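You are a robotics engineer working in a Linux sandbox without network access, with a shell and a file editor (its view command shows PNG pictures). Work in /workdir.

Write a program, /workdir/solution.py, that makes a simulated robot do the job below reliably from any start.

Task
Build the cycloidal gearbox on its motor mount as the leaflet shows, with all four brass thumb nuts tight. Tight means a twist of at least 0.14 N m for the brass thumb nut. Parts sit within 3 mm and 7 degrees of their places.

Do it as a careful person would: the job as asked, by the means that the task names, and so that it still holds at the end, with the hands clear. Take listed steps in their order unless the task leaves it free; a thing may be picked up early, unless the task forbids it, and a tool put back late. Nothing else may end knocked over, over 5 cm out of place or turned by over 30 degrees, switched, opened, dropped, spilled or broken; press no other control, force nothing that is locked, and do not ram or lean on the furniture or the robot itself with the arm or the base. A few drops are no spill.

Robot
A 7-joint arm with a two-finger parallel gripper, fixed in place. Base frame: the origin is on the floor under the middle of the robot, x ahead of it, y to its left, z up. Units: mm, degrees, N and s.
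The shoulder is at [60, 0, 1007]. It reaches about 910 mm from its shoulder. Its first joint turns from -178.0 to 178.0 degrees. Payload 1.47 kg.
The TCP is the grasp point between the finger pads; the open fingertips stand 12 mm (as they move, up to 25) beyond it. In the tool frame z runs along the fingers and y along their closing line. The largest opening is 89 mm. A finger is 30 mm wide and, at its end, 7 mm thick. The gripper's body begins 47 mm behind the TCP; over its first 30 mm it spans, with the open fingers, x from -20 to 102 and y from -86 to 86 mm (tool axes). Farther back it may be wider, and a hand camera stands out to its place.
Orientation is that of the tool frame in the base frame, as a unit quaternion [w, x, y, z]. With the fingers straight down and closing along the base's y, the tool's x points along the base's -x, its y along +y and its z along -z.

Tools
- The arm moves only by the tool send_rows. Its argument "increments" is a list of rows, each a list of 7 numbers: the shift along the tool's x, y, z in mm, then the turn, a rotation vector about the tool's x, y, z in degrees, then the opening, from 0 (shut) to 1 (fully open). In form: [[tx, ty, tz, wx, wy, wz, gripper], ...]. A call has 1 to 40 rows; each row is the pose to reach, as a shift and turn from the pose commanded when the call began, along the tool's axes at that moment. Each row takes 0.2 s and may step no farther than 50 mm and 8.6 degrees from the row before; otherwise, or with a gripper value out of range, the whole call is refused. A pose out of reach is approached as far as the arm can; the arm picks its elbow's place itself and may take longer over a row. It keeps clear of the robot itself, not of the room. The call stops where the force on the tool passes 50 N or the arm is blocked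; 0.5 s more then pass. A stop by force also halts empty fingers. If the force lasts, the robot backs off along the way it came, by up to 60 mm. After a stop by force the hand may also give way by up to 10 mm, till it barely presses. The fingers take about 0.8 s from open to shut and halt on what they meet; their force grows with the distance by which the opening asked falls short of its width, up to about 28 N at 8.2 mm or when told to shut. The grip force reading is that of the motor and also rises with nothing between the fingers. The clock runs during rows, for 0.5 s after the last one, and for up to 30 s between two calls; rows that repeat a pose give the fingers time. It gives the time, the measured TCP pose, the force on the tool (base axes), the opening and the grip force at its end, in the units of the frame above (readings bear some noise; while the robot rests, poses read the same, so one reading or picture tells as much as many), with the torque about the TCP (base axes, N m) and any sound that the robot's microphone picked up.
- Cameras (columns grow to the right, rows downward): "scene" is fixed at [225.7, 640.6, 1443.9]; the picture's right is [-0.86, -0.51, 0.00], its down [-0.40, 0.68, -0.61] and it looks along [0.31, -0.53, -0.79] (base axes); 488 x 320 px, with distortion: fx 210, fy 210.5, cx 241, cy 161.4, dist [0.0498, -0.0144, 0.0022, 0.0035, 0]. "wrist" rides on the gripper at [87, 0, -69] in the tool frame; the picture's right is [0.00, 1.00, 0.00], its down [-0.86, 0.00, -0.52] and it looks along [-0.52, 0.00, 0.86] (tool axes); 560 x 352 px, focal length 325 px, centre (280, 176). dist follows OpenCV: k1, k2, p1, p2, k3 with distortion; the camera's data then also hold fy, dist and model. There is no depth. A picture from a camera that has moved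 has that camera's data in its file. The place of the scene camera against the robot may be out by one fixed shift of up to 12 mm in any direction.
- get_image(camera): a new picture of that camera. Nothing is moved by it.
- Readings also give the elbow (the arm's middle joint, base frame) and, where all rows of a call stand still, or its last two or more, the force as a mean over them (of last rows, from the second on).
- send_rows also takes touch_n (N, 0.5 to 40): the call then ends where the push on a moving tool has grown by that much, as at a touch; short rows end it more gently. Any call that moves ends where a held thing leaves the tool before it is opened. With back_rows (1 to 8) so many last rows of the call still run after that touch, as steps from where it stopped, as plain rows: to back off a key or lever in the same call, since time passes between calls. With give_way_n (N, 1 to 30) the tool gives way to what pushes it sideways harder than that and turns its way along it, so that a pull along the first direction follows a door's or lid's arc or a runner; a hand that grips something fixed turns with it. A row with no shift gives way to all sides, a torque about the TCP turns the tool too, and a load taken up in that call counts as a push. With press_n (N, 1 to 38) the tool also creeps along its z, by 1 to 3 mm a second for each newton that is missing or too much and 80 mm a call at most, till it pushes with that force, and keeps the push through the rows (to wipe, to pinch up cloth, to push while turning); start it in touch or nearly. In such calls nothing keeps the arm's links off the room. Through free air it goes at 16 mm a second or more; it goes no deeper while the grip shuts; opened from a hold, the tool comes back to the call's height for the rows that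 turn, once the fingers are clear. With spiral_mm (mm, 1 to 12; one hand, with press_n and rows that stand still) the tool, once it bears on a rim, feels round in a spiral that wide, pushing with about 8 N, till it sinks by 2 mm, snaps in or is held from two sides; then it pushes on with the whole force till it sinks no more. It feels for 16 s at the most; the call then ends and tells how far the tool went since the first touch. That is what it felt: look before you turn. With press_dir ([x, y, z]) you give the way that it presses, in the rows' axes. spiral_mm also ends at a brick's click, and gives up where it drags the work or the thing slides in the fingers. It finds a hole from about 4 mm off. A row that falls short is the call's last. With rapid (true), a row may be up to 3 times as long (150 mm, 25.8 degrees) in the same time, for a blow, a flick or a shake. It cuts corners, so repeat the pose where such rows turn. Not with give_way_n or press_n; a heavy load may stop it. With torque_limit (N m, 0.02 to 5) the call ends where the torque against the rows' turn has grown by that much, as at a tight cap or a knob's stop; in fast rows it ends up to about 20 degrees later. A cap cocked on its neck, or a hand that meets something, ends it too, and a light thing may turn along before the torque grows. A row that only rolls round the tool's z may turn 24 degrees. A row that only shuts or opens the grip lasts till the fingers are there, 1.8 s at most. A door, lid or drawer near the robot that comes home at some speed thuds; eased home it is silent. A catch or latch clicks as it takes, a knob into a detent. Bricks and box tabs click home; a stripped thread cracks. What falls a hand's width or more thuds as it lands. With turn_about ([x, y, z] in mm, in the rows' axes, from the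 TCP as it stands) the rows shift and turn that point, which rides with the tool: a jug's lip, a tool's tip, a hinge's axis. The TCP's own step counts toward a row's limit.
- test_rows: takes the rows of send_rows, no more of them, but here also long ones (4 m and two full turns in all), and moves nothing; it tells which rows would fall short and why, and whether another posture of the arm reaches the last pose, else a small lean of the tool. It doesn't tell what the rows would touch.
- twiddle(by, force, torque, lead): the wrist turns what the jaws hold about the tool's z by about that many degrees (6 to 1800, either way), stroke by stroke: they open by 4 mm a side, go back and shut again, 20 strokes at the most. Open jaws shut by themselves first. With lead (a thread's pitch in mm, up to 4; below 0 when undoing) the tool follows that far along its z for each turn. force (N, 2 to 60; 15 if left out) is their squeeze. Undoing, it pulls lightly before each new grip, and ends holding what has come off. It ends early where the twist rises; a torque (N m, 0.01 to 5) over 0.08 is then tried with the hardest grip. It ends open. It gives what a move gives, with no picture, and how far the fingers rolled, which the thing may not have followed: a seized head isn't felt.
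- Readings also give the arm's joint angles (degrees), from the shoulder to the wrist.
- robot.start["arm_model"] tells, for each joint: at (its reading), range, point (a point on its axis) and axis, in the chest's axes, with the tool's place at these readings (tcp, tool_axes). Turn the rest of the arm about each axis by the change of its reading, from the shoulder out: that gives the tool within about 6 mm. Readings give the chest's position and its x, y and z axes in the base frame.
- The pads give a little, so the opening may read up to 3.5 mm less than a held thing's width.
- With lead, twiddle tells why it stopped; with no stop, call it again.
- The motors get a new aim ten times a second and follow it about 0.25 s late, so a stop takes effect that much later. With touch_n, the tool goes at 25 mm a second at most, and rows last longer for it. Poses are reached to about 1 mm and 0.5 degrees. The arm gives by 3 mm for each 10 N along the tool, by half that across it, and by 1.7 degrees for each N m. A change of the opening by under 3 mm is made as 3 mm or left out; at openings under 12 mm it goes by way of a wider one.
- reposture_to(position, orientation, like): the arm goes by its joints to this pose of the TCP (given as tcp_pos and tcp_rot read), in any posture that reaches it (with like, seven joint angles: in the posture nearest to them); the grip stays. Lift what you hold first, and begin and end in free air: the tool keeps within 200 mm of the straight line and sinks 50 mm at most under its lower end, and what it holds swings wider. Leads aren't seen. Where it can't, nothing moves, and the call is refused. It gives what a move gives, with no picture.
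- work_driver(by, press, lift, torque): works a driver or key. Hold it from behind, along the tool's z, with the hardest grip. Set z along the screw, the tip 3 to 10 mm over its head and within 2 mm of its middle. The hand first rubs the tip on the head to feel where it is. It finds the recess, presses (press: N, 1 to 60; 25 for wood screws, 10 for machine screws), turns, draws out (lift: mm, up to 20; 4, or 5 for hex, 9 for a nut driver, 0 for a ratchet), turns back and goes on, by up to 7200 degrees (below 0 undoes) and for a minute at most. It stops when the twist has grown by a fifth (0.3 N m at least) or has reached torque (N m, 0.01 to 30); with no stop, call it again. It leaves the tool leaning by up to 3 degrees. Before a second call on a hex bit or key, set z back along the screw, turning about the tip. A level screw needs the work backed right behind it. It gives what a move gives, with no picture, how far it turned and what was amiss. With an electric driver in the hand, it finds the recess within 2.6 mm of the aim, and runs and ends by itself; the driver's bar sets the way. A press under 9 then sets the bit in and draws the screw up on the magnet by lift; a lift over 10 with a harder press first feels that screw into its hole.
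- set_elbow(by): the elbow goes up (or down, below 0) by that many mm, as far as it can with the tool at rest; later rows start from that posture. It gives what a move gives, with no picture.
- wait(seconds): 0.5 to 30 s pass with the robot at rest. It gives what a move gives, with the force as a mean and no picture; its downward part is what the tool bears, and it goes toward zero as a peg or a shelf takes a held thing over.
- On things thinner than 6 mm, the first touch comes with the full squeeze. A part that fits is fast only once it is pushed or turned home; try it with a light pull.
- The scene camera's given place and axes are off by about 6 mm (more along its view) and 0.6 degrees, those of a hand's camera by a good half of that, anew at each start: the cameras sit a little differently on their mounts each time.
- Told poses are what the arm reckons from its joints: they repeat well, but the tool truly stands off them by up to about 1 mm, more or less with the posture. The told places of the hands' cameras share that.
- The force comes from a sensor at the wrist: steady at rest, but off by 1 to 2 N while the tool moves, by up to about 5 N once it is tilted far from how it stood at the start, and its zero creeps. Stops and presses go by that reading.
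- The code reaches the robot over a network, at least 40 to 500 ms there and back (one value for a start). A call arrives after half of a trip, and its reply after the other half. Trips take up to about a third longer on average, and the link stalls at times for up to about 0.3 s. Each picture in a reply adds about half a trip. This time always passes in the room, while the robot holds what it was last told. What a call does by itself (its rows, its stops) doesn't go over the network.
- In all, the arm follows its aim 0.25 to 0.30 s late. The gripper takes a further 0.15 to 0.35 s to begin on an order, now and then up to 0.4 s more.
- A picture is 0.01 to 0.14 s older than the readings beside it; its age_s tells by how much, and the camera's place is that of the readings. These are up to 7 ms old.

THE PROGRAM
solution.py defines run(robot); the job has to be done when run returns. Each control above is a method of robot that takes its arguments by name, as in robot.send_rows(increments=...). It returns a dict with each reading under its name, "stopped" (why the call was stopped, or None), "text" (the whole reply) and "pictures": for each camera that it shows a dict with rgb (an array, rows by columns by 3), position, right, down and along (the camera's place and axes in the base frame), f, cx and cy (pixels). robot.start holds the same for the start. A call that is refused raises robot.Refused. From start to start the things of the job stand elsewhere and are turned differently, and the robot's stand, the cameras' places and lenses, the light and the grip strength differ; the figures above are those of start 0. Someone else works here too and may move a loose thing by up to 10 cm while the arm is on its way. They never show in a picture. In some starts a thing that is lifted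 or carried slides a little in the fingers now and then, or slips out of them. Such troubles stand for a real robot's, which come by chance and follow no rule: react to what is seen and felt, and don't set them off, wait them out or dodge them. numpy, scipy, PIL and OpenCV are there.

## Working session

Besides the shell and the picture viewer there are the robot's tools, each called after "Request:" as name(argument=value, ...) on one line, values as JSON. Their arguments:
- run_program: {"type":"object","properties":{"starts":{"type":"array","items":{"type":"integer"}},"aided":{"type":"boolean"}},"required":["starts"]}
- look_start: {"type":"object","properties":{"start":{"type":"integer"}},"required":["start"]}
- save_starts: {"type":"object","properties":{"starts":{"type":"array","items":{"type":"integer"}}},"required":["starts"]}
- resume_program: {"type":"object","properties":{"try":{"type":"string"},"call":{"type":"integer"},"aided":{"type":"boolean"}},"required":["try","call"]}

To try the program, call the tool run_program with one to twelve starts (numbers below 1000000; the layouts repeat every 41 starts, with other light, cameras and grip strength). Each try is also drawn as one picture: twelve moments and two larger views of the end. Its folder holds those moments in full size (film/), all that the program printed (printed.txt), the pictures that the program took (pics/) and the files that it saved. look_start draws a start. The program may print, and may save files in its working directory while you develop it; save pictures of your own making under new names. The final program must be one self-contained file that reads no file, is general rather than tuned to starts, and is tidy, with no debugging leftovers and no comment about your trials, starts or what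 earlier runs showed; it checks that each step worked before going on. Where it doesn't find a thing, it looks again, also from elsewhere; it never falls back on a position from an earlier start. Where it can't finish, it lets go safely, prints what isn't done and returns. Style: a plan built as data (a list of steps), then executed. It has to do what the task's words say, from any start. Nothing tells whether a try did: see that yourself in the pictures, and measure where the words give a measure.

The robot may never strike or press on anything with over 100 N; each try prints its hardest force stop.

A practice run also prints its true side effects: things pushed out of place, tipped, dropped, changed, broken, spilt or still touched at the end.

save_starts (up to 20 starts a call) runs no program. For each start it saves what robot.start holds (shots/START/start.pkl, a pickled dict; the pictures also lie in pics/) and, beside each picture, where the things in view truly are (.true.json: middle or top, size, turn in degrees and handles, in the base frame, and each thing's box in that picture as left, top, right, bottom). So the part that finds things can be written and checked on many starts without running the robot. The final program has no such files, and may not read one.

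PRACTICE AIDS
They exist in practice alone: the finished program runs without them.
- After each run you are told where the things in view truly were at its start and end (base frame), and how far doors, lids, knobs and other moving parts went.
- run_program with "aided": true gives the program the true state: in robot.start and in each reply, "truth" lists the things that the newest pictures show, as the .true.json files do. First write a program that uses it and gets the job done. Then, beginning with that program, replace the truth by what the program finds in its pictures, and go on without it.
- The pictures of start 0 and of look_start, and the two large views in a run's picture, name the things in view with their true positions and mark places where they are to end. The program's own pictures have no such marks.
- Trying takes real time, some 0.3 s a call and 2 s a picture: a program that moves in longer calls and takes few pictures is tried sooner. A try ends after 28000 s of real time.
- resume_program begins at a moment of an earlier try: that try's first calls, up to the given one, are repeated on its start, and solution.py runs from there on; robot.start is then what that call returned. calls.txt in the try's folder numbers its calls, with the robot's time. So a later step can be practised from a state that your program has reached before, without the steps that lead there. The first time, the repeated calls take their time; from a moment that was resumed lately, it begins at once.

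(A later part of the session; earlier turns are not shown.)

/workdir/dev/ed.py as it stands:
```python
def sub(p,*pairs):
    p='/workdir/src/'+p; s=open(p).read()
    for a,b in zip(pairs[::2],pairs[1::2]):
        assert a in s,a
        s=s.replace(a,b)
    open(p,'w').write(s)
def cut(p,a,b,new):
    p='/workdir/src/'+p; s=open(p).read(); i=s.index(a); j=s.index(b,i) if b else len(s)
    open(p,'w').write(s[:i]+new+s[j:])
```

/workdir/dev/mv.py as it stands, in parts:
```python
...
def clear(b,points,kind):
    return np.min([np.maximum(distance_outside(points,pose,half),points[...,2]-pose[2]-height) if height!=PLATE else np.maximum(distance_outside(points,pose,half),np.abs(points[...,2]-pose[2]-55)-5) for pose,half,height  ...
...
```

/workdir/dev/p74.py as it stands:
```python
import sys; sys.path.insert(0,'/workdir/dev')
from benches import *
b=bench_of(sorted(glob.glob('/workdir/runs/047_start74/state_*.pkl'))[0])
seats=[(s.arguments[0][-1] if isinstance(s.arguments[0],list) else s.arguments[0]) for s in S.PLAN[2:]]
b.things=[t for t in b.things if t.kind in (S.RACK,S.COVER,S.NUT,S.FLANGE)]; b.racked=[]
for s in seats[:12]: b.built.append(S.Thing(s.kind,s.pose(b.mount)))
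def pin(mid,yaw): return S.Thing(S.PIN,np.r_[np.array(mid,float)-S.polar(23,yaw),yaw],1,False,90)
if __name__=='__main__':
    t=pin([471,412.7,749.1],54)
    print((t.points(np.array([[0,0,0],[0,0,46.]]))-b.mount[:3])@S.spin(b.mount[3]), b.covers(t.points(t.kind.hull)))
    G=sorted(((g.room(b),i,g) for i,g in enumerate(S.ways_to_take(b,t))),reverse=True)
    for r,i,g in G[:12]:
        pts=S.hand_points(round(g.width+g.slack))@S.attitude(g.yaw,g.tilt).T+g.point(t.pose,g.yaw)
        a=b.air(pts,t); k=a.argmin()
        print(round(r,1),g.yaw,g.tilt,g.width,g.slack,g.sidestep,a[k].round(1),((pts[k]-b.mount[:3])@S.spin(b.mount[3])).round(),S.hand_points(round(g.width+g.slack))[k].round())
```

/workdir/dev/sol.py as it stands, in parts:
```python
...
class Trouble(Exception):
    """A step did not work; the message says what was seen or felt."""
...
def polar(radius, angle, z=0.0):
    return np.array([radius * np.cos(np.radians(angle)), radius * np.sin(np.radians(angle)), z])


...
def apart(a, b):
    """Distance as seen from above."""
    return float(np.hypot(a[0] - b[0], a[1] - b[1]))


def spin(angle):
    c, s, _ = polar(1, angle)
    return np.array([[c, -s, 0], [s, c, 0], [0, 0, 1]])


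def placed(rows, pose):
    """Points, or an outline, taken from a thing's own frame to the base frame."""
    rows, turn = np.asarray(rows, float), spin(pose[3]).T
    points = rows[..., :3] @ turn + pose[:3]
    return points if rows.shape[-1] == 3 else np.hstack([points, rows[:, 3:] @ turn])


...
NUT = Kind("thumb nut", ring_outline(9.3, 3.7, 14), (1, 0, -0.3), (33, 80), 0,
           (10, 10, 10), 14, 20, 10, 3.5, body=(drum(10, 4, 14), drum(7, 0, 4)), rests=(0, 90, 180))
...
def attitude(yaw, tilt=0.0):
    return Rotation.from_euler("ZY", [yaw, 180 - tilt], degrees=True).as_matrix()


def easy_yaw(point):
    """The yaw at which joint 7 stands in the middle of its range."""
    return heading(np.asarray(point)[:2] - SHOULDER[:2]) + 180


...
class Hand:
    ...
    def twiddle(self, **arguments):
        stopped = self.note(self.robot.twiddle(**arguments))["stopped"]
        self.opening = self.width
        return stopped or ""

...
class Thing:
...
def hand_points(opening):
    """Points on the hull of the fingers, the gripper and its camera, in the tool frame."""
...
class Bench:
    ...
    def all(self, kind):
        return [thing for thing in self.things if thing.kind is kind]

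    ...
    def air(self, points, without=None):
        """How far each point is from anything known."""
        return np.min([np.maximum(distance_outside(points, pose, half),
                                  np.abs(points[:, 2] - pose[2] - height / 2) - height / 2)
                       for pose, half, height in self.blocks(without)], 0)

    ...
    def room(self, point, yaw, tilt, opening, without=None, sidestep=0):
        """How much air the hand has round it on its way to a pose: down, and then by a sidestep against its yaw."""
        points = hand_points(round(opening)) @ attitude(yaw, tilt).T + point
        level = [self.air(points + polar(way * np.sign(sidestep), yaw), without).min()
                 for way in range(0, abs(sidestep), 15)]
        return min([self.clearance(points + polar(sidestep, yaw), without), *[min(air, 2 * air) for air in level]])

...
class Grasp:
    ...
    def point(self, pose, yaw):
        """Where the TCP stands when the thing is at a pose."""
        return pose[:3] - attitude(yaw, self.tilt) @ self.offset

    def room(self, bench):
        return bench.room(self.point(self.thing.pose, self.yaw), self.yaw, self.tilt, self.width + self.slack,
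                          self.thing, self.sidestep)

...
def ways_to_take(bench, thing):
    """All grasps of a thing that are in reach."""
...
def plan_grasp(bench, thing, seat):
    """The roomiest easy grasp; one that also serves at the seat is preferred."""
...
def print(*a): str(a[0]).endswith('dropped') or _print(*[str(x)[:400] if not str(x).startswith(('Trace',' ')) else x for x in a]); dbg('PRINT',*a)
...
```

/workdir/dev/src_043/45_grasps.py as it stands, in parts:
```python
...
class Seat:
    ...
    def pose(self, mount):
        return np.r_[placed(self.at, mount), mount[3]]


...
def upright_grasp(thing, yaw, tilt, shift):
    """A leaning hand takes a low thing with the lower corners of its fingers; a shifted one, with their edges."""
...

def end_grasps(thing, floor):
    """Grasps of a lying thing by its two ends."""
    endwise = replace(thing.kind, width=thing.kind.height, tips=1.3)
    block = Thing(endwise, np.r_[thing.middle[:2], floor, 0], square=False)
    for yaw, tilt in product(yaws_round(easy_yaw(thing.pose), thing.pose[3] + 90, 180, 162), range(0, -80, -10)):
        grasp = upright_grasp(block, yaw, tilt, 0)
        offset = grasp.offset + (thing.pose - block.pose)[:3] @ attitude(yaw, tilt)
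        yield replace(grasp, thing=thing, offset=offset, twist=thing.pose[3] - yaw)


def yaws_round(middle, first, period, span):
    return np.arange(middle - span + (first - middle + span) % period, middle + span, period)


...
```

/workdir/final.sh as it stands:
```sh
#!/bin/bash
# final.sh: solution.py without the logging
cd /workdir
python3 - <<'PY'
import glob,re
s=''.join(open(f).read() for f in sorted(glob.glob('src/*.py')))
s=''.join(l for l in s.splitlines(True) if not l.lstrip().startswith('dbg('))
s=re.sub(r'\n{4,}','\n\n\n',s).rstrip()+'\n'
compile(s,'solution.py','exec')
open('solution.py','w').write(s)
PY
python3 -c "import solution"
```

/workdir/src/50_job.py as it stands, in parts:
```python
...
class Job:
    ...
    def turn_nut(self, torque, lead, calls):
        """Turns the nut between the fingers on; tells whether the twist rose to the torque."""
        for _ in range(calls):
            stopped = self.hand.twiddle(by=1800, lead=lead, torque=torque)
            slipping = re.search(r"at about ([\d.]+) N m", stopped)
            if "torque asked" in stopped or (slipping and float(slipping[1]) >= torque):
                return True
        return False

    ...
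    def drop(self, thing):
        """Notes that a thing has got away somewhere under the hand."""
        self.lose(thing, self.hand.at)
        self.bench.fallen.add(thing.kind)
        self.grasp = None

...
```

```bash
cd /workdir && cat src/30_arm.py && sed -n 280,296p src/50_job.py && cat src/10_shapes.py
```

```text
# ---------------------------------------------------------------- moving
# The tool's attitude is a yaw, the heading in which its camera looks, and a tilt,
# which swings the fingers toward that heading. Yaws are not wrapped: they follow joint 7.

SHOULDER = np.array([60.0, 0.0, 1007.0])
FULL_OPENING = 88.8
WRIST_REACH = 646.0


def attitude(yaw, tilt=0.0):
    return Rotation.from_euler("ZY", [yaw, 180 - tilt], degrees=True).as_matrix()


def easy_yaw(point):
    """The yaw at which joint 7 stands in the middle of its range."""
    return heading(np.asarray(point)[:2] - SHOULDER[:2]) + 180


def easy_tilt(point):
    """A raised hand that leans more than this over a point folds the arm."""
    return float(np.interp(apart(point, SHOULDER), [350, 550, 800], [-15, -28, -45]))


def stretch(point, yaw, tilt):
    """How far the wrist is from the shoulder."""
    along = attitude(yaw, tilt)[:, 2]
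    flange = point - 246.8 * along - SHOULDER
    outward = flange - (flange @ along) * along
    return float(np.linalg.norm(flange - 76 * outward / np.linalg.norm(outward)))


def in_reach(point, yaw, tilt, spare=6.0):
    return 130 < stretch(point, yaw, tilt) < WRIST_REACH - spare and abs(yaw - easy_yaw(point)) < 168


class Hand:
    """The arm and its gripper, with their latest readings."""

    def __init__(self, robot):
        self.robot = robot
        self.lens, self.gains = np.zeros(8), np.ones(3)
        self.note(robot.start)
        self.opening = self.width

    def note(self, reply):
        w, x, y, z = reply["tcp_rot"]
        self.at = np.array(reply["tcp_pos"], float)
        self.axes = Rotation.from_quat([x, y, z, w]).as_matrix()
        self.width, self.joints = reply["width"], reply["joint angles"]
        self.force = np.array(reply["contact_force"], float)
        by_joint = easy_yaw(self.at) - self.joints[6]
        self.yaw = by_joint + wrap(heading(self.axes[:, 1]) - 90 - by_joint)
        self.tilt = float(np.degrees(np.arcsin(-self.axes[2, 0])))
        return reply

    @property
    def holding(self):
        return self.opening == 0 and self.width > 3

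    def send(self, rows, **options):
        grip = float(np.clip(self.opening / FULL_OPENING, 0, 1))
        held = self.holding
        reply = self.note(self.robot.send_rows(increments=[[*map(float, row), grip] for row in rows], **options))
        if held and (not self.holding or "left the tool" in (reply["stopped"] or "")):
            self.width = 0.0
            raise Trouble("the fingers hold nothing")
        return reply

    def stand(self, rows, **options):
        return self.send([np.zeros(6)] * rows, **options)

    def row(self, point, axes):
        turn = Rotation.from_matrix(self.axes.T @ axes).as_rotvec(degrees=True)
        return np.r_[self.axes.T @ (point - self.at), turn]

    def move(self, point, yaw=None, tilt=None, rest=0, pace=45.0, **options):
        """Goes straight to a pose, easing in and out, and rests there for some rows."""
        goal = np.r_[point, self.yaw if yaw is None else yaw, self.tilt if tilt is None else tilt]
        while True:
            start = np.r_[self.at, self.yaw, self.tilt]
            way = goal - start
            length = max(np.linalg.norm(way[:3]) / pace, np.linalg.norm(way[3:]) / 8, 1e-6)
            if length <= 20:
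                break
            halfway = start + way / 2
            self.move(halfway[:3], *halfway[3:])
        ease = [step for step in (0.07, 0.4) if 3 * step < length]
        margin = max(ease, default=0)
        marks = np.linspace(margin, length - margin, int(np.ceil(length - 2 * margin)) + 1)[1:]
        marks = [*ease[1:], *marks, *[length - step for step in ([0] + ease)[-2::-1]]]
        poses = [start + way * mark / length for mark in marks]
        rows = [self.row(pose[:3], attitude(*pose[3:])) for pose in poses]
        reply = self.send(rows + rows[-1:] * rest, **options)
        if "touch_n" in options and reply["stopped"]:
            return False
        if reply["stopped"] or np.linalg.norm(self.at - goal[:3]) > 5 or abs(self.yaw - goal[3]) > 3:
            raise Trouble(f"the arm did not get to {goal.round()}: {reply['stopped'] or 'out of reach'}")
        return True

    def creep(self, way, touch, step=2.4):
        """Shifts the tool slowly; tells whether it went all the way without a touch."""
        count = int(np.clip(np.linalg.norm(way) / step, 1, 40))
        rows = [self.row(self.at + way * (k + 1) / count, self.axes) for k in range(count)]
        return not self.send(rows, touch_n=touch)["stopped"]

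    def press(self, force, rows, **options):
        """Presses down for a while, and then takes the strain out of the arm."""
        unloaded = self.force
        stopped = self.stand(rows, press_n=force, press_dir=[*map(float, -self.axes[2])], **options)["stopped"]
        for _ in range(0 if stopped else 5):
            load = self.force - unloaded
            if np.linalg.norm(load) < 2:
                break
            self.send([np.r_[load @ self.axes * max(0.3, 1.2 / np.linalg.norm(load)), 0, 0, 0]] * 2)
        return stopped or ""

    def twiddle(self, **arguments):
        stopped = self.note(self.robot.twiddle(**arguments))["stopped"]
        self.opening = self.width
        return stopped or ""

    def rise(self, z):
        if self.at[2] < z - 3:
            self.move([*self.at[:2], z])

    def square_up(self, point, yaw, tilt=0.0):
        """Goes to a pose in free air by the joints, ending with the elbow on top."""
        x, y, z, w = Rotation.from_matrix(attitude(yaw, tilt)).as_quat()
        like = [easy_yaw(point) - 180, 10, 0, 100, 0, 70, easy_yaw(point) - yaw]
        self.note(self.robot.reposture_to(position=[*map(float, point)], like=[*map(float, like)],
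                                          orientation=[*map(float, (w, x, y, z))]))

    def grip(self, opening):
        self.opening = opening
        self.stand(1)

    def look(self):
        return View(self.robot.get_image(camera="wrist")["pictures"]["wrist"], self.lens, self.width, self.gains)

    def look_at(self, target, distance, yaw, tilt, pixel=(0, 0)):
        """Takes a picture that shows the target so many pixels off its middle."""
        self.move(viewpoint(target, distance, yaw, tilt, pixel), yaw, tilt, rest=3)
        return self.look()


def viewpoint(target, distance, yaw, tilt, pixel=(0, 0)):
    ray = CAMERA_AXES @ np.r_[pixel, 325.0]
    return np.asarray(target[:3]) - attitude(yaw, tilt) @ (CAMERA_AT + distance * ray / np.linalg.norm(ray))


        if not hand.creep(20 * UP, 15, step=5):
            hand.grip(opening)
            raise Trouble(f"the {name} does not come up")
        self.bench.tried.pop()

    def close_on(self, grasp):
        hand, thing, self.grasp = self.hand, grasp.thing, grasp
        hand.grip(0)
        grasp.offset = np.where([1, 0, 1], (thing.pose[:3] - hand.at) @ hand.axes, grasp.offset)
        grasp.twist += grasp.yaw - hand.yaw
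        width, (less, more) = hand.width, (3.5, 3.5) if thing.square else (4.5, 6)
        if not grasp.width - less < width < grasp.width + more:
            hand.grip(grasp.width + grasp.slack)
            raise Trouble(f"the fingers stopped {width:.0f} mm apart on the {thing.kind.name}")

    def set_down(self):
        """Stands the held thing on a roomy place of the mat."""
"""Builds the cycloidal gearbox on its motor mount. Units: mm, degrees, N."""
import re
from contextlib import suppress
from dataclasses import dataclass, replace
from functools import lru_cache
from itertools import product

import cv2
import numpy as np
from scipy.ndimage import binary_fill_holes, gaussian_filter1d, maximum_filter
from scipy.optimize import least_squares
from scipy.spatial.transform import Rotation


class Trouble(Exception):
    """A step did not work; the message says what was seen or felt."""


# ---------------------------------------------------------------- geometry
# The pose of a thing is [x, y, z of its foot, yaw]; a fallen thing leans toward its yaw.
# An outline is an array of rows [point, normal]; the normal points away from the face it bounds.

UP = np.array([0.0, 0.0, 1.0])


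def polar(radius, angle, z=0.0):
    return np.array([radius * np.cos(np.radians(angle)), radius * np.sin(np.radians(angle)), z])


def heading(vector):
    return float(np.degrees(np.arctan2(vector[1], vector[0])))


def wrap(angle, period=360.0):
    return (angle + period / 2) % period - period / 2


def apart(a, b):
    """Distance as seen from above."""
    return float(np.hypot(a[0] - b[0], a[1] - b[1]))


def spin(angle):
    c, s, _ = polar(1, angle)
    return np.array([[c, -s, 0], [s, c, 0], [0, 0, 1]])


def placed(rows, pose):
    """Points, or an outline, taken from a thing's own frame to the base frame."""
    rows, turn = np.asarray(rows, float), spin(pose[3]).T
    points = rows[..., :3] @ turn + pose[:3]
    return points if rows.shape[-1] == 3 else np.hstack([points, rows[:, 3:] @ turn])


def leaning(points, lean):
    c, s, _ = polar(1, lean)
    return points @ np.array([[c, 0, -s], [0, 1, 0], [s, 0, c]])


def rim(radius, centre, count=40, start=0.0, end=360.0):
    angles = start + (np.arange(count) + 0.5) * (end - start) / count
    return np.array([[*(polar(radius, a) + centre), *polar(1, a)] for a in angles])


def drum(radius, low, high):
    return np.vstack([rim(radius, z * UP, 24)[:, :3] for z in (low, high)])


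def hollow(outline):
    return outline * [1, 1, 1, -1, -1, -1]


def holes(number, circle, radius, z, first=0.0):
    return np.vstack([hollow(rim(radius, polar(circle, first + 360 * k / number, z), 14))
                      for k in range(number)])


def side(distance, half, z, angle=0.0, count=16):
    rows = [[distance, y, z, 1, 0, 0] for y in np.linspace(-half, half, count)]
    return placed(rows, [0, 0, 0, angle])


def dee(radius, flat, x, z):
    """A circle round (x, 0) with a flat toward +x."""
    cut = np.degrees(np.arccos(flat / radius))
    return np.vstack([rim(radius, [x, 0, z], 24, cut + 8, 352 - cut),
                      side(x + flat, 0.75 * polar(radius, cut)[1], z, count=12)])


def lobes(valley, z):
    a = np.linspace(0, 2 * np.pi, 98, endpoint=False)
    radius = 27.85 - 1.8 * np.cos(7 * a) - 0.19 * np.cos(14 * a)
    points = np.stack([radius * np.cos(a), radius * np.sin(a), np.full_like(a, z)], 1)
    normals = np.cross(np.roll(points, -1, 0) - np.roll(points, 1, 0), UP)
    normals /= np.linalg.norm(normals, axis=1, keepdims=True)
    return placed(np.hstack([points, normals]), [0, 0, 0, valley])


# ---------------------------------------------------------------- the kit

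BENCH_Z = 740.0          # height of the bench top
PLATE = 60.0             # heights on the mount, from its foot
WASHER = PLATE + 1.8
SHAFT_TOP = PLATE + 25.5
POST_TOP = PLATE + 28.2
STUD_TOP = PLATE + 46.3
THROW = 1.8              # eccentricity of the cams
DRIVE_CIRCLE = 19.0
PIN_CIRCLE = 32.0
STUD_CIRCLE = 40.0 * 2 ** 0.5


@dataclass(eq=False)
class Kind:
    name: str
    outline: np.ndarray   # edges of its upper faces, the main face first
    shade: tuple          # mix of R, G, B and blueness in which those faces stand out bright
    hues: tuple           # range of the main face's hue, None for grey
    period: float         # turn after which it looks the same, 0 if round
    half: tuple           # half length, half width and corner radius from above
    height: float
    width: float = 0.0    # between the fingers
    probe: float = 1.0    # opening at which the fingertips bear on it alone, once it is fitted
    tips: float = 2.5     # height of the fingertips over its foot, when gripped
    ledge: float = 0.0    # height of its wide part, where it is gripped above that
    push: float = 10.0    # force that it stands without tipping in the fingers
    body: tuple = ()      # its convex pieces, the widest first
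    rests: tuple = (0, 90)   # leans at which it rests on a level; 180 too if its ends differ

    def __post_init__(self):
        self.body = self.body or (drum(self.width / 2, 0, self.height),)
        self.hull = np.vstack(self.body)
        self.size = np.hypot(self.half[0], self.height / 2)
        self.fine_step = 0.6 if self.half[1] < 20 else 1.0

    @property
    def face(self):
        return self.outline[np.abs(self.outline[:, 2] - self.outline[0, 2]) < 2.5]


def cam_outline(offset):
    return np.vstack([rim(7.6, 9 * UP), hollow(dee(4.6, 3.4, offset, 9))])


def ring_outline(outer, inner, z):
    return np.vstack([rim(outer, z * UP), hollow(rim(inner, z * UP, 28))])


def disc_outline(valley):
    return np.vstack([lobes(valley, 9), holes(7, DRIVE_CIRCLE, 4.3, 9), hollow(rim(12.3, 9 * UP))])


def square(half, z):
    return np.vstack([side(50, half, z, 90 * k) for k in range(4)])


RED_CAM = Kind("red cam", cam_outline(-THROW), (1, -0.3, 0), (-20, 20), 360,
               (8, 8, 8), 9, 16, 12.3, push=3)
BLUE_CAM = Kind("blue cam", cam_outline(THROW), (0, -0.3, 1), (200, 250), 360,
                (8, 8, 8), 9, 16, 12.3, push=3)
BUSH = Kind("bronze bush", ring_outline(11.5, 8.8, 9), (1, 0, -0.3), (25, 75), 0,
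            (12, 12, 12), 9, 24, 19.5, push=3)
NUT = Kind("thumb nut", ring_outline(9.3, 3.7, 14), (1, 0, -0.3), (33, 80), 0,
           (10, 10, 10), 14, 20, 10, 3.5, body=(drum(10, 4, 14), drum(7, 0, 4)), rests=(0, 90, 180))
ORANGE_DISC = Kind("orange disc", disc_outline(0), (0.9, 0.4, -0.3), (8, 34), 360 / 7,
                   (30, 30, 30), 9, 56.6, 36)
TEAL_DISC = Kind("teal disc", disc_outline(180), (-0.8, 0.3, 1), (160, 195), 360 / 7,
                 (30, 30, 30), 9, 56.6, 36)
FLANGE = Kind("output flange", np.vstack([rim(25, 23.5 * UP, 60), rim(11.6, 52 * UP)]),
              (0, -0.2, 0, 400), None, 360 / 7, (25, 25, 25), 52, 24, 14, 38, 23.5,
              body=(drum(25, 17, 23.5), drum(12, 23.5, 52), drum(21, 0, 17)), rests=(0, 115, 180))
COVER = Kind("cover", np.vstack([square(40, 9), holes(8, PIN_CIRCLE, 4.6, 9),
                                 holes(4, STUD_CIRCLE, 3.4, 9, 45), ring_outline(20.4, 12.6, 23.7)]),
             (0.6, -0.3, 0.7), None, 90, (50, 50, 6), 24, 42, 31, 12.5, 10,
             body=(np.vstack([square(47, 0), square(47, 10)])[:, :3], drum(21, 10, 24)), rests=(0, 180))
PIN = Kind("ring pin", rim(3.0, 46 * UP, 20), (-0.3, 0, 1), None, 0, (4, 4, 4), 46, 8, 1, 33)
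RACK = Kind("pin rack", np.vstack([side(62, 25, 20, a, 12) for a in (0, 180)]
                                  + [side(32, 54, 20, a, 24) for a in (90, 270)]),
            (1.3, -0.5, -0.2), (15, 65), 180, (62, 32, 4), 20)
MOUNT = Kind("motor mount", np.vstack([square(27, PLATE), holes(8, PIN_CIRCLE, 4.3, PLATE),
                                       hollow(rim(23, WASHER * UP, 48))]),
             (0.6, -0.3, 0.7), None, 90, (50, 50, 6), STUD_TOP)
RACK_HOLES = np.array([[x, y, 5.0] for y in (-16, 16) for x in (-45, -15, 15, 45)])
LEAFLET_HALF, LEAFLET_DEPTH, LEAFLET_HEIGHT = 210.0, 193.0, 265.0
CAMS, DISCS = (RED_CAM, BLUE_CAM), (ORANGE_DISC, TEAL_DISC)
```

```bash
cd /workdir && ls runs | tail -12; grep -n -i "twiddle\|nothing" runs/047_start73/log.txt | cut -c1-330 | head -50; cat runs/047_start73/printed.txt; cat dev/ed.py; cat dev/t_slip2.py; cat build.sh
```

```text
044_start67
044_start81
045_start67
046_start67
047_start67
047_start71
047_start72
047_start73
047_start74
047_start75
047_start76
047_start77
175:@145 PRINT fit blue cam: the fingers hold nothing
239:@200 PRINT fit bronze bush 2: the fingers hold nothing
626:   #505 twid t1107.6 [527.0, -140.9, 873.7] F[0.7, -0.2, 0.0] Mz-0.01 w0.0 j3=-6.8 j7=-17.6 {'by': 1800, 'lead': 1.0, 'torque': 0.14} the grip shut on nothing
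627:   #506 twid t1109.9 [527.0, -140.9, 873.7] F[0.8, -0.2, 0.0] Mz-0.02 w0.0 j3=-6.8 j7=-17.6 {'by': 1800, 'lead': 1.0, 'torque': 0.14} the jaws are shut, and hold nothing
628:   #507 twid t1112.2 [527.0, -140.9, 873.7] F[0.7, -0.2, 0.0] Mz0.0 w0.0 j3=-6.8 j7=-17.6 {'by': 1800, 'lead': 1.0, 'torque': 0.14} the jaws are shut, and hold nothing
629:   #508 twid t1114.5 [527.0, -140.9, 873.7] F[0.8, -0.4, 0.0] Mz-0.01 w0.0 j3=-6.8 j7=-17.6 {'by': 1800, 'lead': 1.0, 'torque': 0.14} the jaws are shut, and hold nothing
630:   #509 twid t1116.8 [527.0, -140.9, 873.7] F[0.7, -0.2, 0.1] Mz-0.01 w0.0 j3=-6.8 j7=-17.6 {'by': 1800, 'lead': 1.0, 'torque': 0.14} the jaws are shut, and hold nothing
631:   #510 twid t1119.1 [527.0, -140.9, 873.7] F[0.8, -0.3, -0.1] Mz0.0 w0.0 j3=-6.8 j7=-17.6 {'by': 1800, 'lead': 1.0, 'torque': 0.14} the jaws are shut, and hold nothing
639:@516 felt nothing
715:@576 PRINT screw on thumb nut 3: the fingers hold nothing
722:@582 felt nothing
fit red cam: the red cam stays 23 mm over its seat
fit blue cam: the fingers hold nothing
fit bronze bush 2: the fingers hold nothing
screw on thumb nut 1: the twist on the thumb nut did not rise to 0.14 N m
screw on thumb nut 3: the fingers hold nothing
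The gearbox is built and its four thumb nuts are tight.
real s 2404 cpu 80
def sub(p,*pairs):
    p='/workdir/src/'+p; s=open(p).read()
    for a,b in zip(pairs[::2],pairs[1::2]):
        assert a in s,a
        s=s.replace(a,b)
    open(p,'w').write(s)
def cut(p,a,b,new):
    p='/workdir/src/'+p; s=open(p).read(); i=s.index(a); j=s.index(b,i) if b else len(s)
    open(p,'w').write(s[:i]+new+s[j:])

_S=dict(left=0,way=None,rng=None)
_send=Hand.send; _take=Job.take; _att0=Job.attempt; _offer=Job.offer
def _a(job,step):
    _S['left']=DROPS.get(PLAN.index(step),0); _S['job']=job; return _att0(job,step)
def _t(job,grasp):
    _take(job,grasp); _S['way']=None
    if _S['rng'] is None: _S['rng']=np.random.default_rng(int(job.bench.mount[0]*100)+SEED)
    if grasp.direct and _S['left']:
        _S['left']-=1; d=apart(job.hand.at,job.bench.mount); _S['way']=_S['rng'].uniform(0,d+100); _S['r']=_S['rng'].uniform(*NEAR) if NEAR else 0
def _o(job,*a): _S['way']=None; return _offer(job,*a)
def _s(h,rows,**o):
    if _S['way'] is not None and h.holding:
        d=[np.linalg.norm(r[:3]) for r in rows]
        if _S['r']:
            near=[x for x,r in zip(d,rows) if apart(h.at+h.axes@r[:3],_S['job'].bench.mount)<_S['r']+12]; _S['way']=near[0]-0.01 if near else 1e9
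        if d[-1]>_S['way']:
            k=max(0,int(np.argmax(np.array(d)>_S['way']))-1); _S['way']=None; g=(h.width+6)/FULL_OPENING; kind=_S['job'].grasp.thing.kind
            rows=(list(rows)+[rows[-1]]*5)[:k+5]
            h.note(h.robot.send_rows(increments=[[*map(float,r),g*(i>=k)] for i,r in enumerate(rows)])); h.width=0; h.stand(8)
            r=h.robot.get_image(camera='scene'); T=[t for t in r.get('truth') or [] if kind.name.split()[0] in t['name'] and kind.name.split()[-1] in t['name']]
            dbg('DROP',kind.name,0.0,h.at,'->',' '.join(f"{[int(c) for c in t['centre']]}t{t['tilt']}" for t in sorted(T,key=lambda t:np.linalg.norm(h.at-t['centre'])) if kind is not PIN or t['tilt']>10))
            raise Trouble('dropped')
        _S['way']-=d[-1]
    return _send(h,rows,**o)
Hand.send=_s; Job.take=_t; Job.attempt=_a; Job.offer=_o
SEED=3; NEAR=None
DROPS={3:1,4:1,5:1,15:1,16:2,17:2,18:1,19:2}; SKIP=(20,21)
ATTEMPTS=6
def twist_check(job,seat):
    h=job.hand; p=seat.pose(job.bench.mount)[:3]+(NUT.tips+tip_reach(NUT.width))*UP
    job.travel(p,easy_yaw(p),0); h.grip(32); h.move(p+40*UP); h.move(p,touch_n=4); h.grip(0); out=[]; y=h.yaw
    m0=h.stand(3)['moment'][2]
    for k in range(7):
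        r=h.send([[0,0,0,0,0,0.4]]*3); out.append((round(y-h.yaw,1),round(r['moment'][2]-m0,2)))
    dbg('TWIST',out); job.let_go(32)
def run(robot):
    job=Job(robot)
    for step in PLAN:
        if not job.attempt(step): print('FAILED',step.what); break
    else: twist_check(job,PLAN[18].arguments[0])
    print('The end')
#!/bin/bash
# build.sh [test file]: dev build of solution.py
cd /workdir; cat src/*.py $1 dev/rec.py > solution.py; cp solution.py dev/sol.py; python3 -c "import sys; sys.path.insert(0,'dev'); import sol"
```

```bash
cd /workdir && cp -r src dev/src_047 && cat > dev/pcover.py <<'EOF'
import sys; sys.path.insert(0,'/workdir/dev')
from p74 import *
rng=np.random.default_rng(1)
b.things=[t for t in b.things if S.apart(t.pose,b.mount)>200]
n=ok=0; bad=[]
while n<60:
    m=rng.uniform(-95,95,2); yaw=rng.uniform(0,180)
    e=np.array([np.r_[m,0]+k*S.polar(23,yaw) for k in np.linspace(-1,1,9)])
    onfoot=(abs(e[:,0])<68)&(abs(e[:,1])<52); near=(abs(e[:,0])<72)&(abs(e[:,1])<56)
    if onfoot[3:6].all(): z=9
    elif not near.any(): z=4
    else: continue
    e[:,2]=z
    P=S.placed(e,b.mount)
    if b.air(P).min()<3.9: continue
    t=pin(P[4],yaw+b.mount[3]); n+=1
    b.tried.clear()
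    try:
        g=S.plan_grasp(b,t,None); r=g.room(b); ok+=r>0
        if r<=0: bad.append((m.round(),round(yaw),z,round(r,1),g.tilt,round(g.width)))
    except S.Trouble: bad.append((m.round(),round(yaw),z,None))
print(ok,n)
for x in bad: print(x)
EOF
time python3 dev/pcover.py; python3 dev/p74.py; cat dev/benches.py
```

```text
49 60
(array([ 2., 86.]), 26, 4, -1.8, -10, 46)
(array([ 62., -17.]), 99, 9, None)
(array([ 18., -46.]), 151, 9, None)
(array([51.,  5.]), 27, 9, np.float64(-1.7), 0, 8)
(array([-27.,  27.]), 69, 9, None)
(array([ 47., -11.]), 38, 9, None)
(array([52.,  6.]), 110, 9, None)
(array([ 13., -65.]), 171, 4, -3.6, -62, 8)
(array([-13.,  35.]), 28, 9, None)
(array([-42.,  10.]), 100, 9, None)
(array([-64., -11.]), 79, 9, -3.4, -62, 8)
[[-54.498 -34.74    8.918]
 [-61.699  10.693   8.918]] True
-6.8 144.0 -40 46 7 60 -3.4 [-40. -43.  37.] [15. 33.  8.]
-7.8 234.0 0 8.0 7 60 -3.9 [-44. -46.  56.] [-10.   8. -25.]
-8.0 234.0 0 8.0 7 -60 -3.9 [-33.  -8.  56.] [-20.  26. -25.]
-8.2 144.0 -50 46 7 60 -4.1 [-38. -40.  24.] [ 8. 30. 22.]
-8.4 234.0 0 8.0 14 60 -4.2 [-41. -41.   6.] [ 0. 12. 25.]
-8.4 234.0 0 8.0 14 -60 -3.9 [-30.  -7.  56.] [-20.  29. -25.]
-8.6 324.0 -30 46 7 -60 -4.3 [-41.  39.  58.] [-10.  48. -34.]
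-8.8 324.0 0 46 14 -60 -4.4 [-38. -40.   9.] [-15. -31.  21.]
-8.8 144.0 0 46 14 60 -4.4 [-38. -40.   9.] [15. 31. 21.]
-8.9 144.0 -30 46 7 60 -4.5 [-42. -40.  14.] [ 0. 30. 22.]
-8.9 234.0 -45 8.0 14 60 -4.4 [-42. -40.  39.] [ 0. 12. -7.]
-8.9 234.0 -45 8.0 14 60 -4.4 [-42. -40.  48.] [  0.  12. -19.]
import sys; sys.path.insert(0,'/workdir/dev')
from util import *; import sol as S, os, re
def bench_of(f):
    st=pickle.load(open(f,'rb')); b=S.Bench(st['bench']['mount']); b.__dict__.update(st['bench'])
    for n in('things','built'): setattr(b,n,[S.Thing(S._KINDS[a],p,c) for a,p,c in st['bench'][n]])
    return b
def all_benches():
    out={}
    for f in sorted(glob.glob('/workdir/runs/*/state_3[0-9].pkl')):
        out[int(re.search(r'start(\d+)',f)[1])%41]=f
    return {k:bench_of(f) for k,f in sorted(out.items())}
real	1m17.954s
user	1m17.462s
sys	0m0.081s
```

```bash
cd /workdir && cat > /tmp/e.py <<'EOF'
import sys; sys.path.insert(0,'/workdir/dev')
from ed import *
cut('45_grasps.py','def end_grasps','def yaws_round','''def end_grasps(thing, floor):
    """Grasps of a lying thing by its two ends."""
    manners = [(0, -12), (0, 12)] + [(tilt, 0) for tilt in range(0, -80, -10)]
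    for yaw, (tilt, shift) in product(yaws_round(easy_yaw(thing.pose), thing.pose[3] + 90, 180, 162), manners):
        endwise = replace(thing.kind, width=thing.kind.height, tips=1.3)
        block = Thing(endwise, np.r_[(thing.middle - polar(shift, yaw))[:2], floor, 0], square=False)
        grasp = upright_grasp(block, yaw, tilt, 0)
        offset = grasp.offset + (thing.pose - block.pose)[:3] @ attitude(yaw, tilt)
        yield replace(grasp, thing=thing, offset=offset, twist=thing.pose[3] - yaw, worth=grasp.worth - abs(shift) / 3)


''')
sub('50_job.py','''            stopped = self.hand.twiddle(by=1800, lead=lead, torque=torque)
''','''            stopped = self.hand.twiddle(by=1800, lead=lead, torque=torque)
            if self.hand.width < 3:
                self.drop(Thing(NUT, self.hand.at))
                raise Trouble("the thumb nut is no longer between the fingers")
''')
EOF
python3 /tmp/e.py && ./build.sh && python3 dev/p74.py | head -8 && python3 dev/pcover.py; sed -n 612,640p runs/047_start73/log.txt | cut -c1-250
```

```text
[[-54.498 -34.74    8.918]
 [-61.699  10.693   8.918]] True
-6.8 144.0 -40 46 7 60 -3.4 [-40. -43.  37.] [15. 33.  8.]
-7.8 234.0 0 8.0 7 60 -3.9 [-44. -46.  56.] [-10.   8. -25.]
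-8.0 234.0 0 8.0 7 -60 -3.9 [-33.  -8.  56.] [-20.  26. -25.]
-8.2 144.0 -50 46 7 60 -4.1 [-38. -40.  24.] [ 8. 30. 22.]
-8.4 234.0 0 8.0 14 60 -4.2 [-41. -41.   6.] [ 0. 12. 25.]
-8.4 234.0 0 8.0 14 -60 -3.9 [-30.  -7.  56.] [-20.  29. -25.]
50 60
(array([ 62., -17.]), 99, 9, -1.3, 0, 46)
(array([ 18., -46.]), 151, 9, None)
(array([51.,  5.]), 27, 9, np.float64(-1.7), 0, 8)
(array([-27.,  27.]), 69, 9, None)
(array([ 47., -11.]), 38, 9, None)
(array([52.,  6.]), 110, 9, None)
(array([ 13., -65.]), 171, 4, -3.6, -62, 8)
(array([-13.,  35.]), 28, 9, None)
(array([-42.,  10.]), 100, 9, None)
(array([-64., -11.]), 79, 9, -3.4, -62, 8)
@494 look 0.83
@494 A Up [ 350.15 -254.45  740.48   -0.  ]
@494 take [ 350.15 -254.45  740.48   -0.  ] roll 1.25 tilt 0 0.0 True room 46.24 34 [ 0.    0.   28.59] 0
   #495 send t1069.2 [349.4, -254.1, 829.0] F[0.8, -0.2, -0.2] Mz0.0 w33.7 j3=-19.1 j7=-0.2  
   #496 send t1072.5 [350.7, -254.5, 769.3] F[0.8, -0.7, -0.1] Mz-0.01 w33.7 j3=-17.9 j7=-5.8 {'touch_n': 4} 
   #497 send t1073.8 [350.8, -254.6, 769.3] F[0.8, -0.6, -0.2] Mz-0.01 w20.0 j3=-18.0 j7=-5.8  
   #498 send t1075.4 [350.3, -254.6, 789.4] F[0.7, -0.2, -0.6] Mz-0.01 w20.0 j3=-18.8 j7=-3.7 {'touch_n': 15} 
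   #499 send t1077.9 [423.8, -208.1, 867.7] F[0.8, -0.3, 0.0] Mz-0.01 w20.0 j3=-13.1 j7=-29.3  
   #500 send t1079.3 [423.0, -207.9, 899.4] F[0.9, -0.3, -0.7] Mz-0.01 w20.0 j3=-13.2 j7=-29.1  
   #501 send t1082.1 [528.4, -140.4, 899.5] F[0.8, -0.1, -0.3] Mz-0.01 w20.0 j3=-6.7 j7=-17.8  
   #502 send t1083.7 [527.8, -140.3, 887.2] F[0.9, -0.1, -0.5] Mz0.0 w20.0 j3=-6.7 j7=-18.3  
   #503 send t1085.2 [527.7, -141.1, 884.0] F[1.0, -0.1, -0.5] Mz0.0 w20.0 j3=-6.8 j7=-17.5  
   #504 send t1087.1 [528.2, -139.9, 873.8] F[1.6, -0.1, -2.8] Mz0.01 w20.0 j3=-6.7 j7=-17.3 {'touch_n': 5.5} row 6: TOUCH
@504 offer [0.33 0.47 6.3 ]
   #505 twid t1107.6 [527.0, -140.9, 873.7] F[0.7, -0.2, 0.0] Mz-0.01 w0.0 j3=-6.8 j7=-17.6 {'by': 1800, 'lead': 1.0, 'torque': 0.14} the grip shut on nothing
   #506 twid t1109.9 [527.0, -140.9, 873.7] F[0.8, -0.2, 0.0] Mz-0.02 w0.0 j3=-6.8 j7=-17.6 {'by': 1800, 'lead': 1.0, 'torque': 0.14} the jaws are shut, and hold nothing
   #507 twid t1112.2 [527.0, -140.9, 873.7] F[0.7, -0.2, 0.0] Mz0.0 w0.0 j3=-6.8 j7=-17.6 {'by': 1800, 'lead': 1.0, 'torque': 0.14} the jaws are shut, and hold nothing
   #508 twid t1114.5 [527.0, -140.9, 873.7] F[0.8, -0.4, 0.0] Mz-0.01 w0.0 j3=-6.8 j7=-17.6 {'by': 1800, 'lead': 1.0, 'torque': 0.14} the jaws are shut, and hold nothing
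   #509 twid t1116.8 [527.0, -140.9, 873.7] F[0.7, -0.2, 0.1] Mz-0.01 w0.0 j3=-6.8 j7=-17.6 {'by': 1800, 'lead': 1.0, 'torque': 0.14} the jaws are shut, and hold nothing
   #510 twid t1119.1 [527.0, -140.9, 873.7] F[0.8, -0.3, -0.1] Mz0.0 w0.0 j3=-6.8 j7=-17.6 {'by': 1800, 'lead': 1.0, 'torque': 0.14} the jaws are shut, and hold nothing
   #511 send t1120.6 [527.0, -140.9, 873.7] F[0.9, -0.1, -0.1] Mz-0.01 w29.9 j3=-6.8 j7=-17.6  
   #512 send t1122.6 [527.1, -140.6, 934.1] F[0.5, 0.2, -0.3] Mz-0.01 w29.9 j3=-6.9 j7=-17.0  
@512 PRINT screw on thumb nut 1: the twist on the thumb nut did not rise to 0.14 N m
   #513 send t1124.2 [527.1, -140.6, 928.1] F[0.6, -0.2, 0.0] Mz0.0 w9.9 j3=-6.9 j7=-17.0  
   #514 send t1126.8 [526.9, -140.8, 881.6] F[0.6, -0.3, -0.1] Mz0.0 w9.9 j3=-6.8 j7=-17.5 {'touch_n': 3} 
   #515 send t1128.8 [527.1, -140.7, 873.0] F[1.0, -0.1, 0.0] Mz0.0 w9.9 j3=-6.8 j7=-17.6 {'touch_n': 2} 
   #516 send t1130.4 [527.4, -140.8, 927.6] F[0.9, -0.1, -0.5] Mz-0.01 w9.9 j3=-6.9 j7=-17.0  
@516 felt nothing
@516 search [('thumb ', 0.0, 384, -141, 747, 0.84), ('thumb ', 0.0, 376, 72, 747, 0.84), ('thumb ', 0.0, 371, -85, 747, 0.84)]
```

```bash
cd /workdir && sed -n 640,665p runs/047_start73/log.txt | grep -v '^   #' | cut -c1-250; cat > /tmp/t.py <<'EOF'
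import sys; sys.path.insert(0,'/workdir/dev')
from p74 import *
t=pin([471,412.7,749.1],54)
print(b.mount, S.easy_yaw(t.pose))
for g in S.ways_to_take(b,t):
    if g.width==46 and g.slack==7:
        pts=S.hand_points(round(g.width+g.slack))@S.attitude(g.yaw,g.tilt).T+g.point(t.pose,g.yaw)
        a=b.air(pts,t); k=a.argmin()
        print(round(g.room(b),1),g.yaw,g.tilt,g.offset.round(),g.sidestep,a[k].round(1),((pts[k]-b.mount[:3])@S.spin(b.mount[3])).round(),S.hand_points(round(g.width+g.slack))[k].round())
EOF
python3 /tmp/t.py; ls runs/047_start74/pics | tail -5
```

```text
@516 search [('thumb ', 0.0, 384, -141, 747, 0.84), ('thumb ', 0.0, 376, 72, 747, 0.84), ('thumb ', 0.0, 371, -85, 747, 0.84)]
@520 look 0.89
@520 A Up [ 384.22 -140.83  740.48    0.  ]
@520 take [ 384.22 -140.83  740.48    0.  ] roll -136.52 tilt 0 0.0 True room 11.47 34 [ 0.    0.   28.59] 0
@529 offer [-0.04  0.52  6.4 ]
[520.581 380.116 740.182 314.995] 224.75474695028896
-14.1 144.0 0 [12. 23. 21.] 60 -3.2 [-21.   9.  77.] [ 52. -15. -47.]
-9.1 144.0 0 [-12.  23.  21.] 60 -4.5 [39. 39. 77.] [ 92. -35. -47.]
-9.0 144.0 0 [ 0. 23. 21.] 60 -4.5 [-39. -40.   7.] [15. 30. 22.]
-10.8 144.0 -10 [-13.  23.  21.] 60 -5.4 [-41. -40.  10.] [ 0. 30. 22.]
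-10.8 144.0 -20 [-13.  23.  21.] 60 -5.4 [-41. -40.  12.] [ 0. 30. 22.]
-8.9 144.0 -30 [-13.  23.  21.] 60 -4.5 [-42. -40.  14.] [ 0. 30. 22.]
-6.8 144.0 -40 [-13.  23.  21.] 60 -3.4 [-40. -43.  37.] [15. 33.  8.]
-8.2 144.0 -50 [-14.  23.  20.] 60 -4.1 [-38. -40.  24.] [ 8. 30. 22.]
-10.7 144.0 -60 [-14.  23.  19.] 60 -5.3 [-39. -40.  26.] [ 8. 30. 22.]
-10.5 144.0 -70 [-14.  23.  17.] 60 -5.1 [-41. -40.  28.] [ 8. 30. 22.]
-9.0 324.0 0 [ 12. -23.  21.] -60 -4.5 [-41. -40.   7.] [  0. -30.  22.]
-14.1 324.0 0 [-12. -23.  21.] -60 -2.7 [-46. -38.  57.] [-20. -28. -28.]
-9.0 324.0 0 [ -0. -23.  21.] -60 -4.5 [-39. -40.   7.] [-15. -30.  22.]
-11.8 324.0 -10 [-13. -23.  21.] -60 -4.6 [-38. -37.  55.] [-20. -28. -28.]
-9.1 324.0 -20 [-13. -23.  21.] -60 -4.6 [-41.  39.  58.] [-20.  48. -34.]
-8.6 324.0 -30 [-13. -23.  21.] -60 -4.3 [-41.  39.  58.] [-10.  48. -34.]
-9.9 324.0 -40 [-13. -23.  21.] -60 -5.0 [-42. -37.  55.] [  8. -28. -22.]
-25.3 324.0 -50 [-14. -23.  20.] -60 -12.6 [-3. -3. 47.] [-20.   0. -47.]
-38.6 324.0 -60 [-14. -23.  19.] -60 -19.3 [ 1. -3. 37.] [-20.   0. -47.]
-39.1 324.0 -70 [-14. -23.  17.] -60 -19.0 [ 3. -2. 25.] [-20.   0. -47.]
836_wrist.png
839_wrist.json
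839_wrist.png
842_wrist.json
842_wrist.png
```

```bash
cd /workdir && cp dev/src_047/45_grasps.py src/45_grasps.py && ./final.sh && awk 'length>120' solution.py; wc -l solution.py; grep -n "dbg\|open(" solution.py; cp solution.py dev/final_048.py; cp -r src dev/src_048
```

```text
1727 solution.py
```

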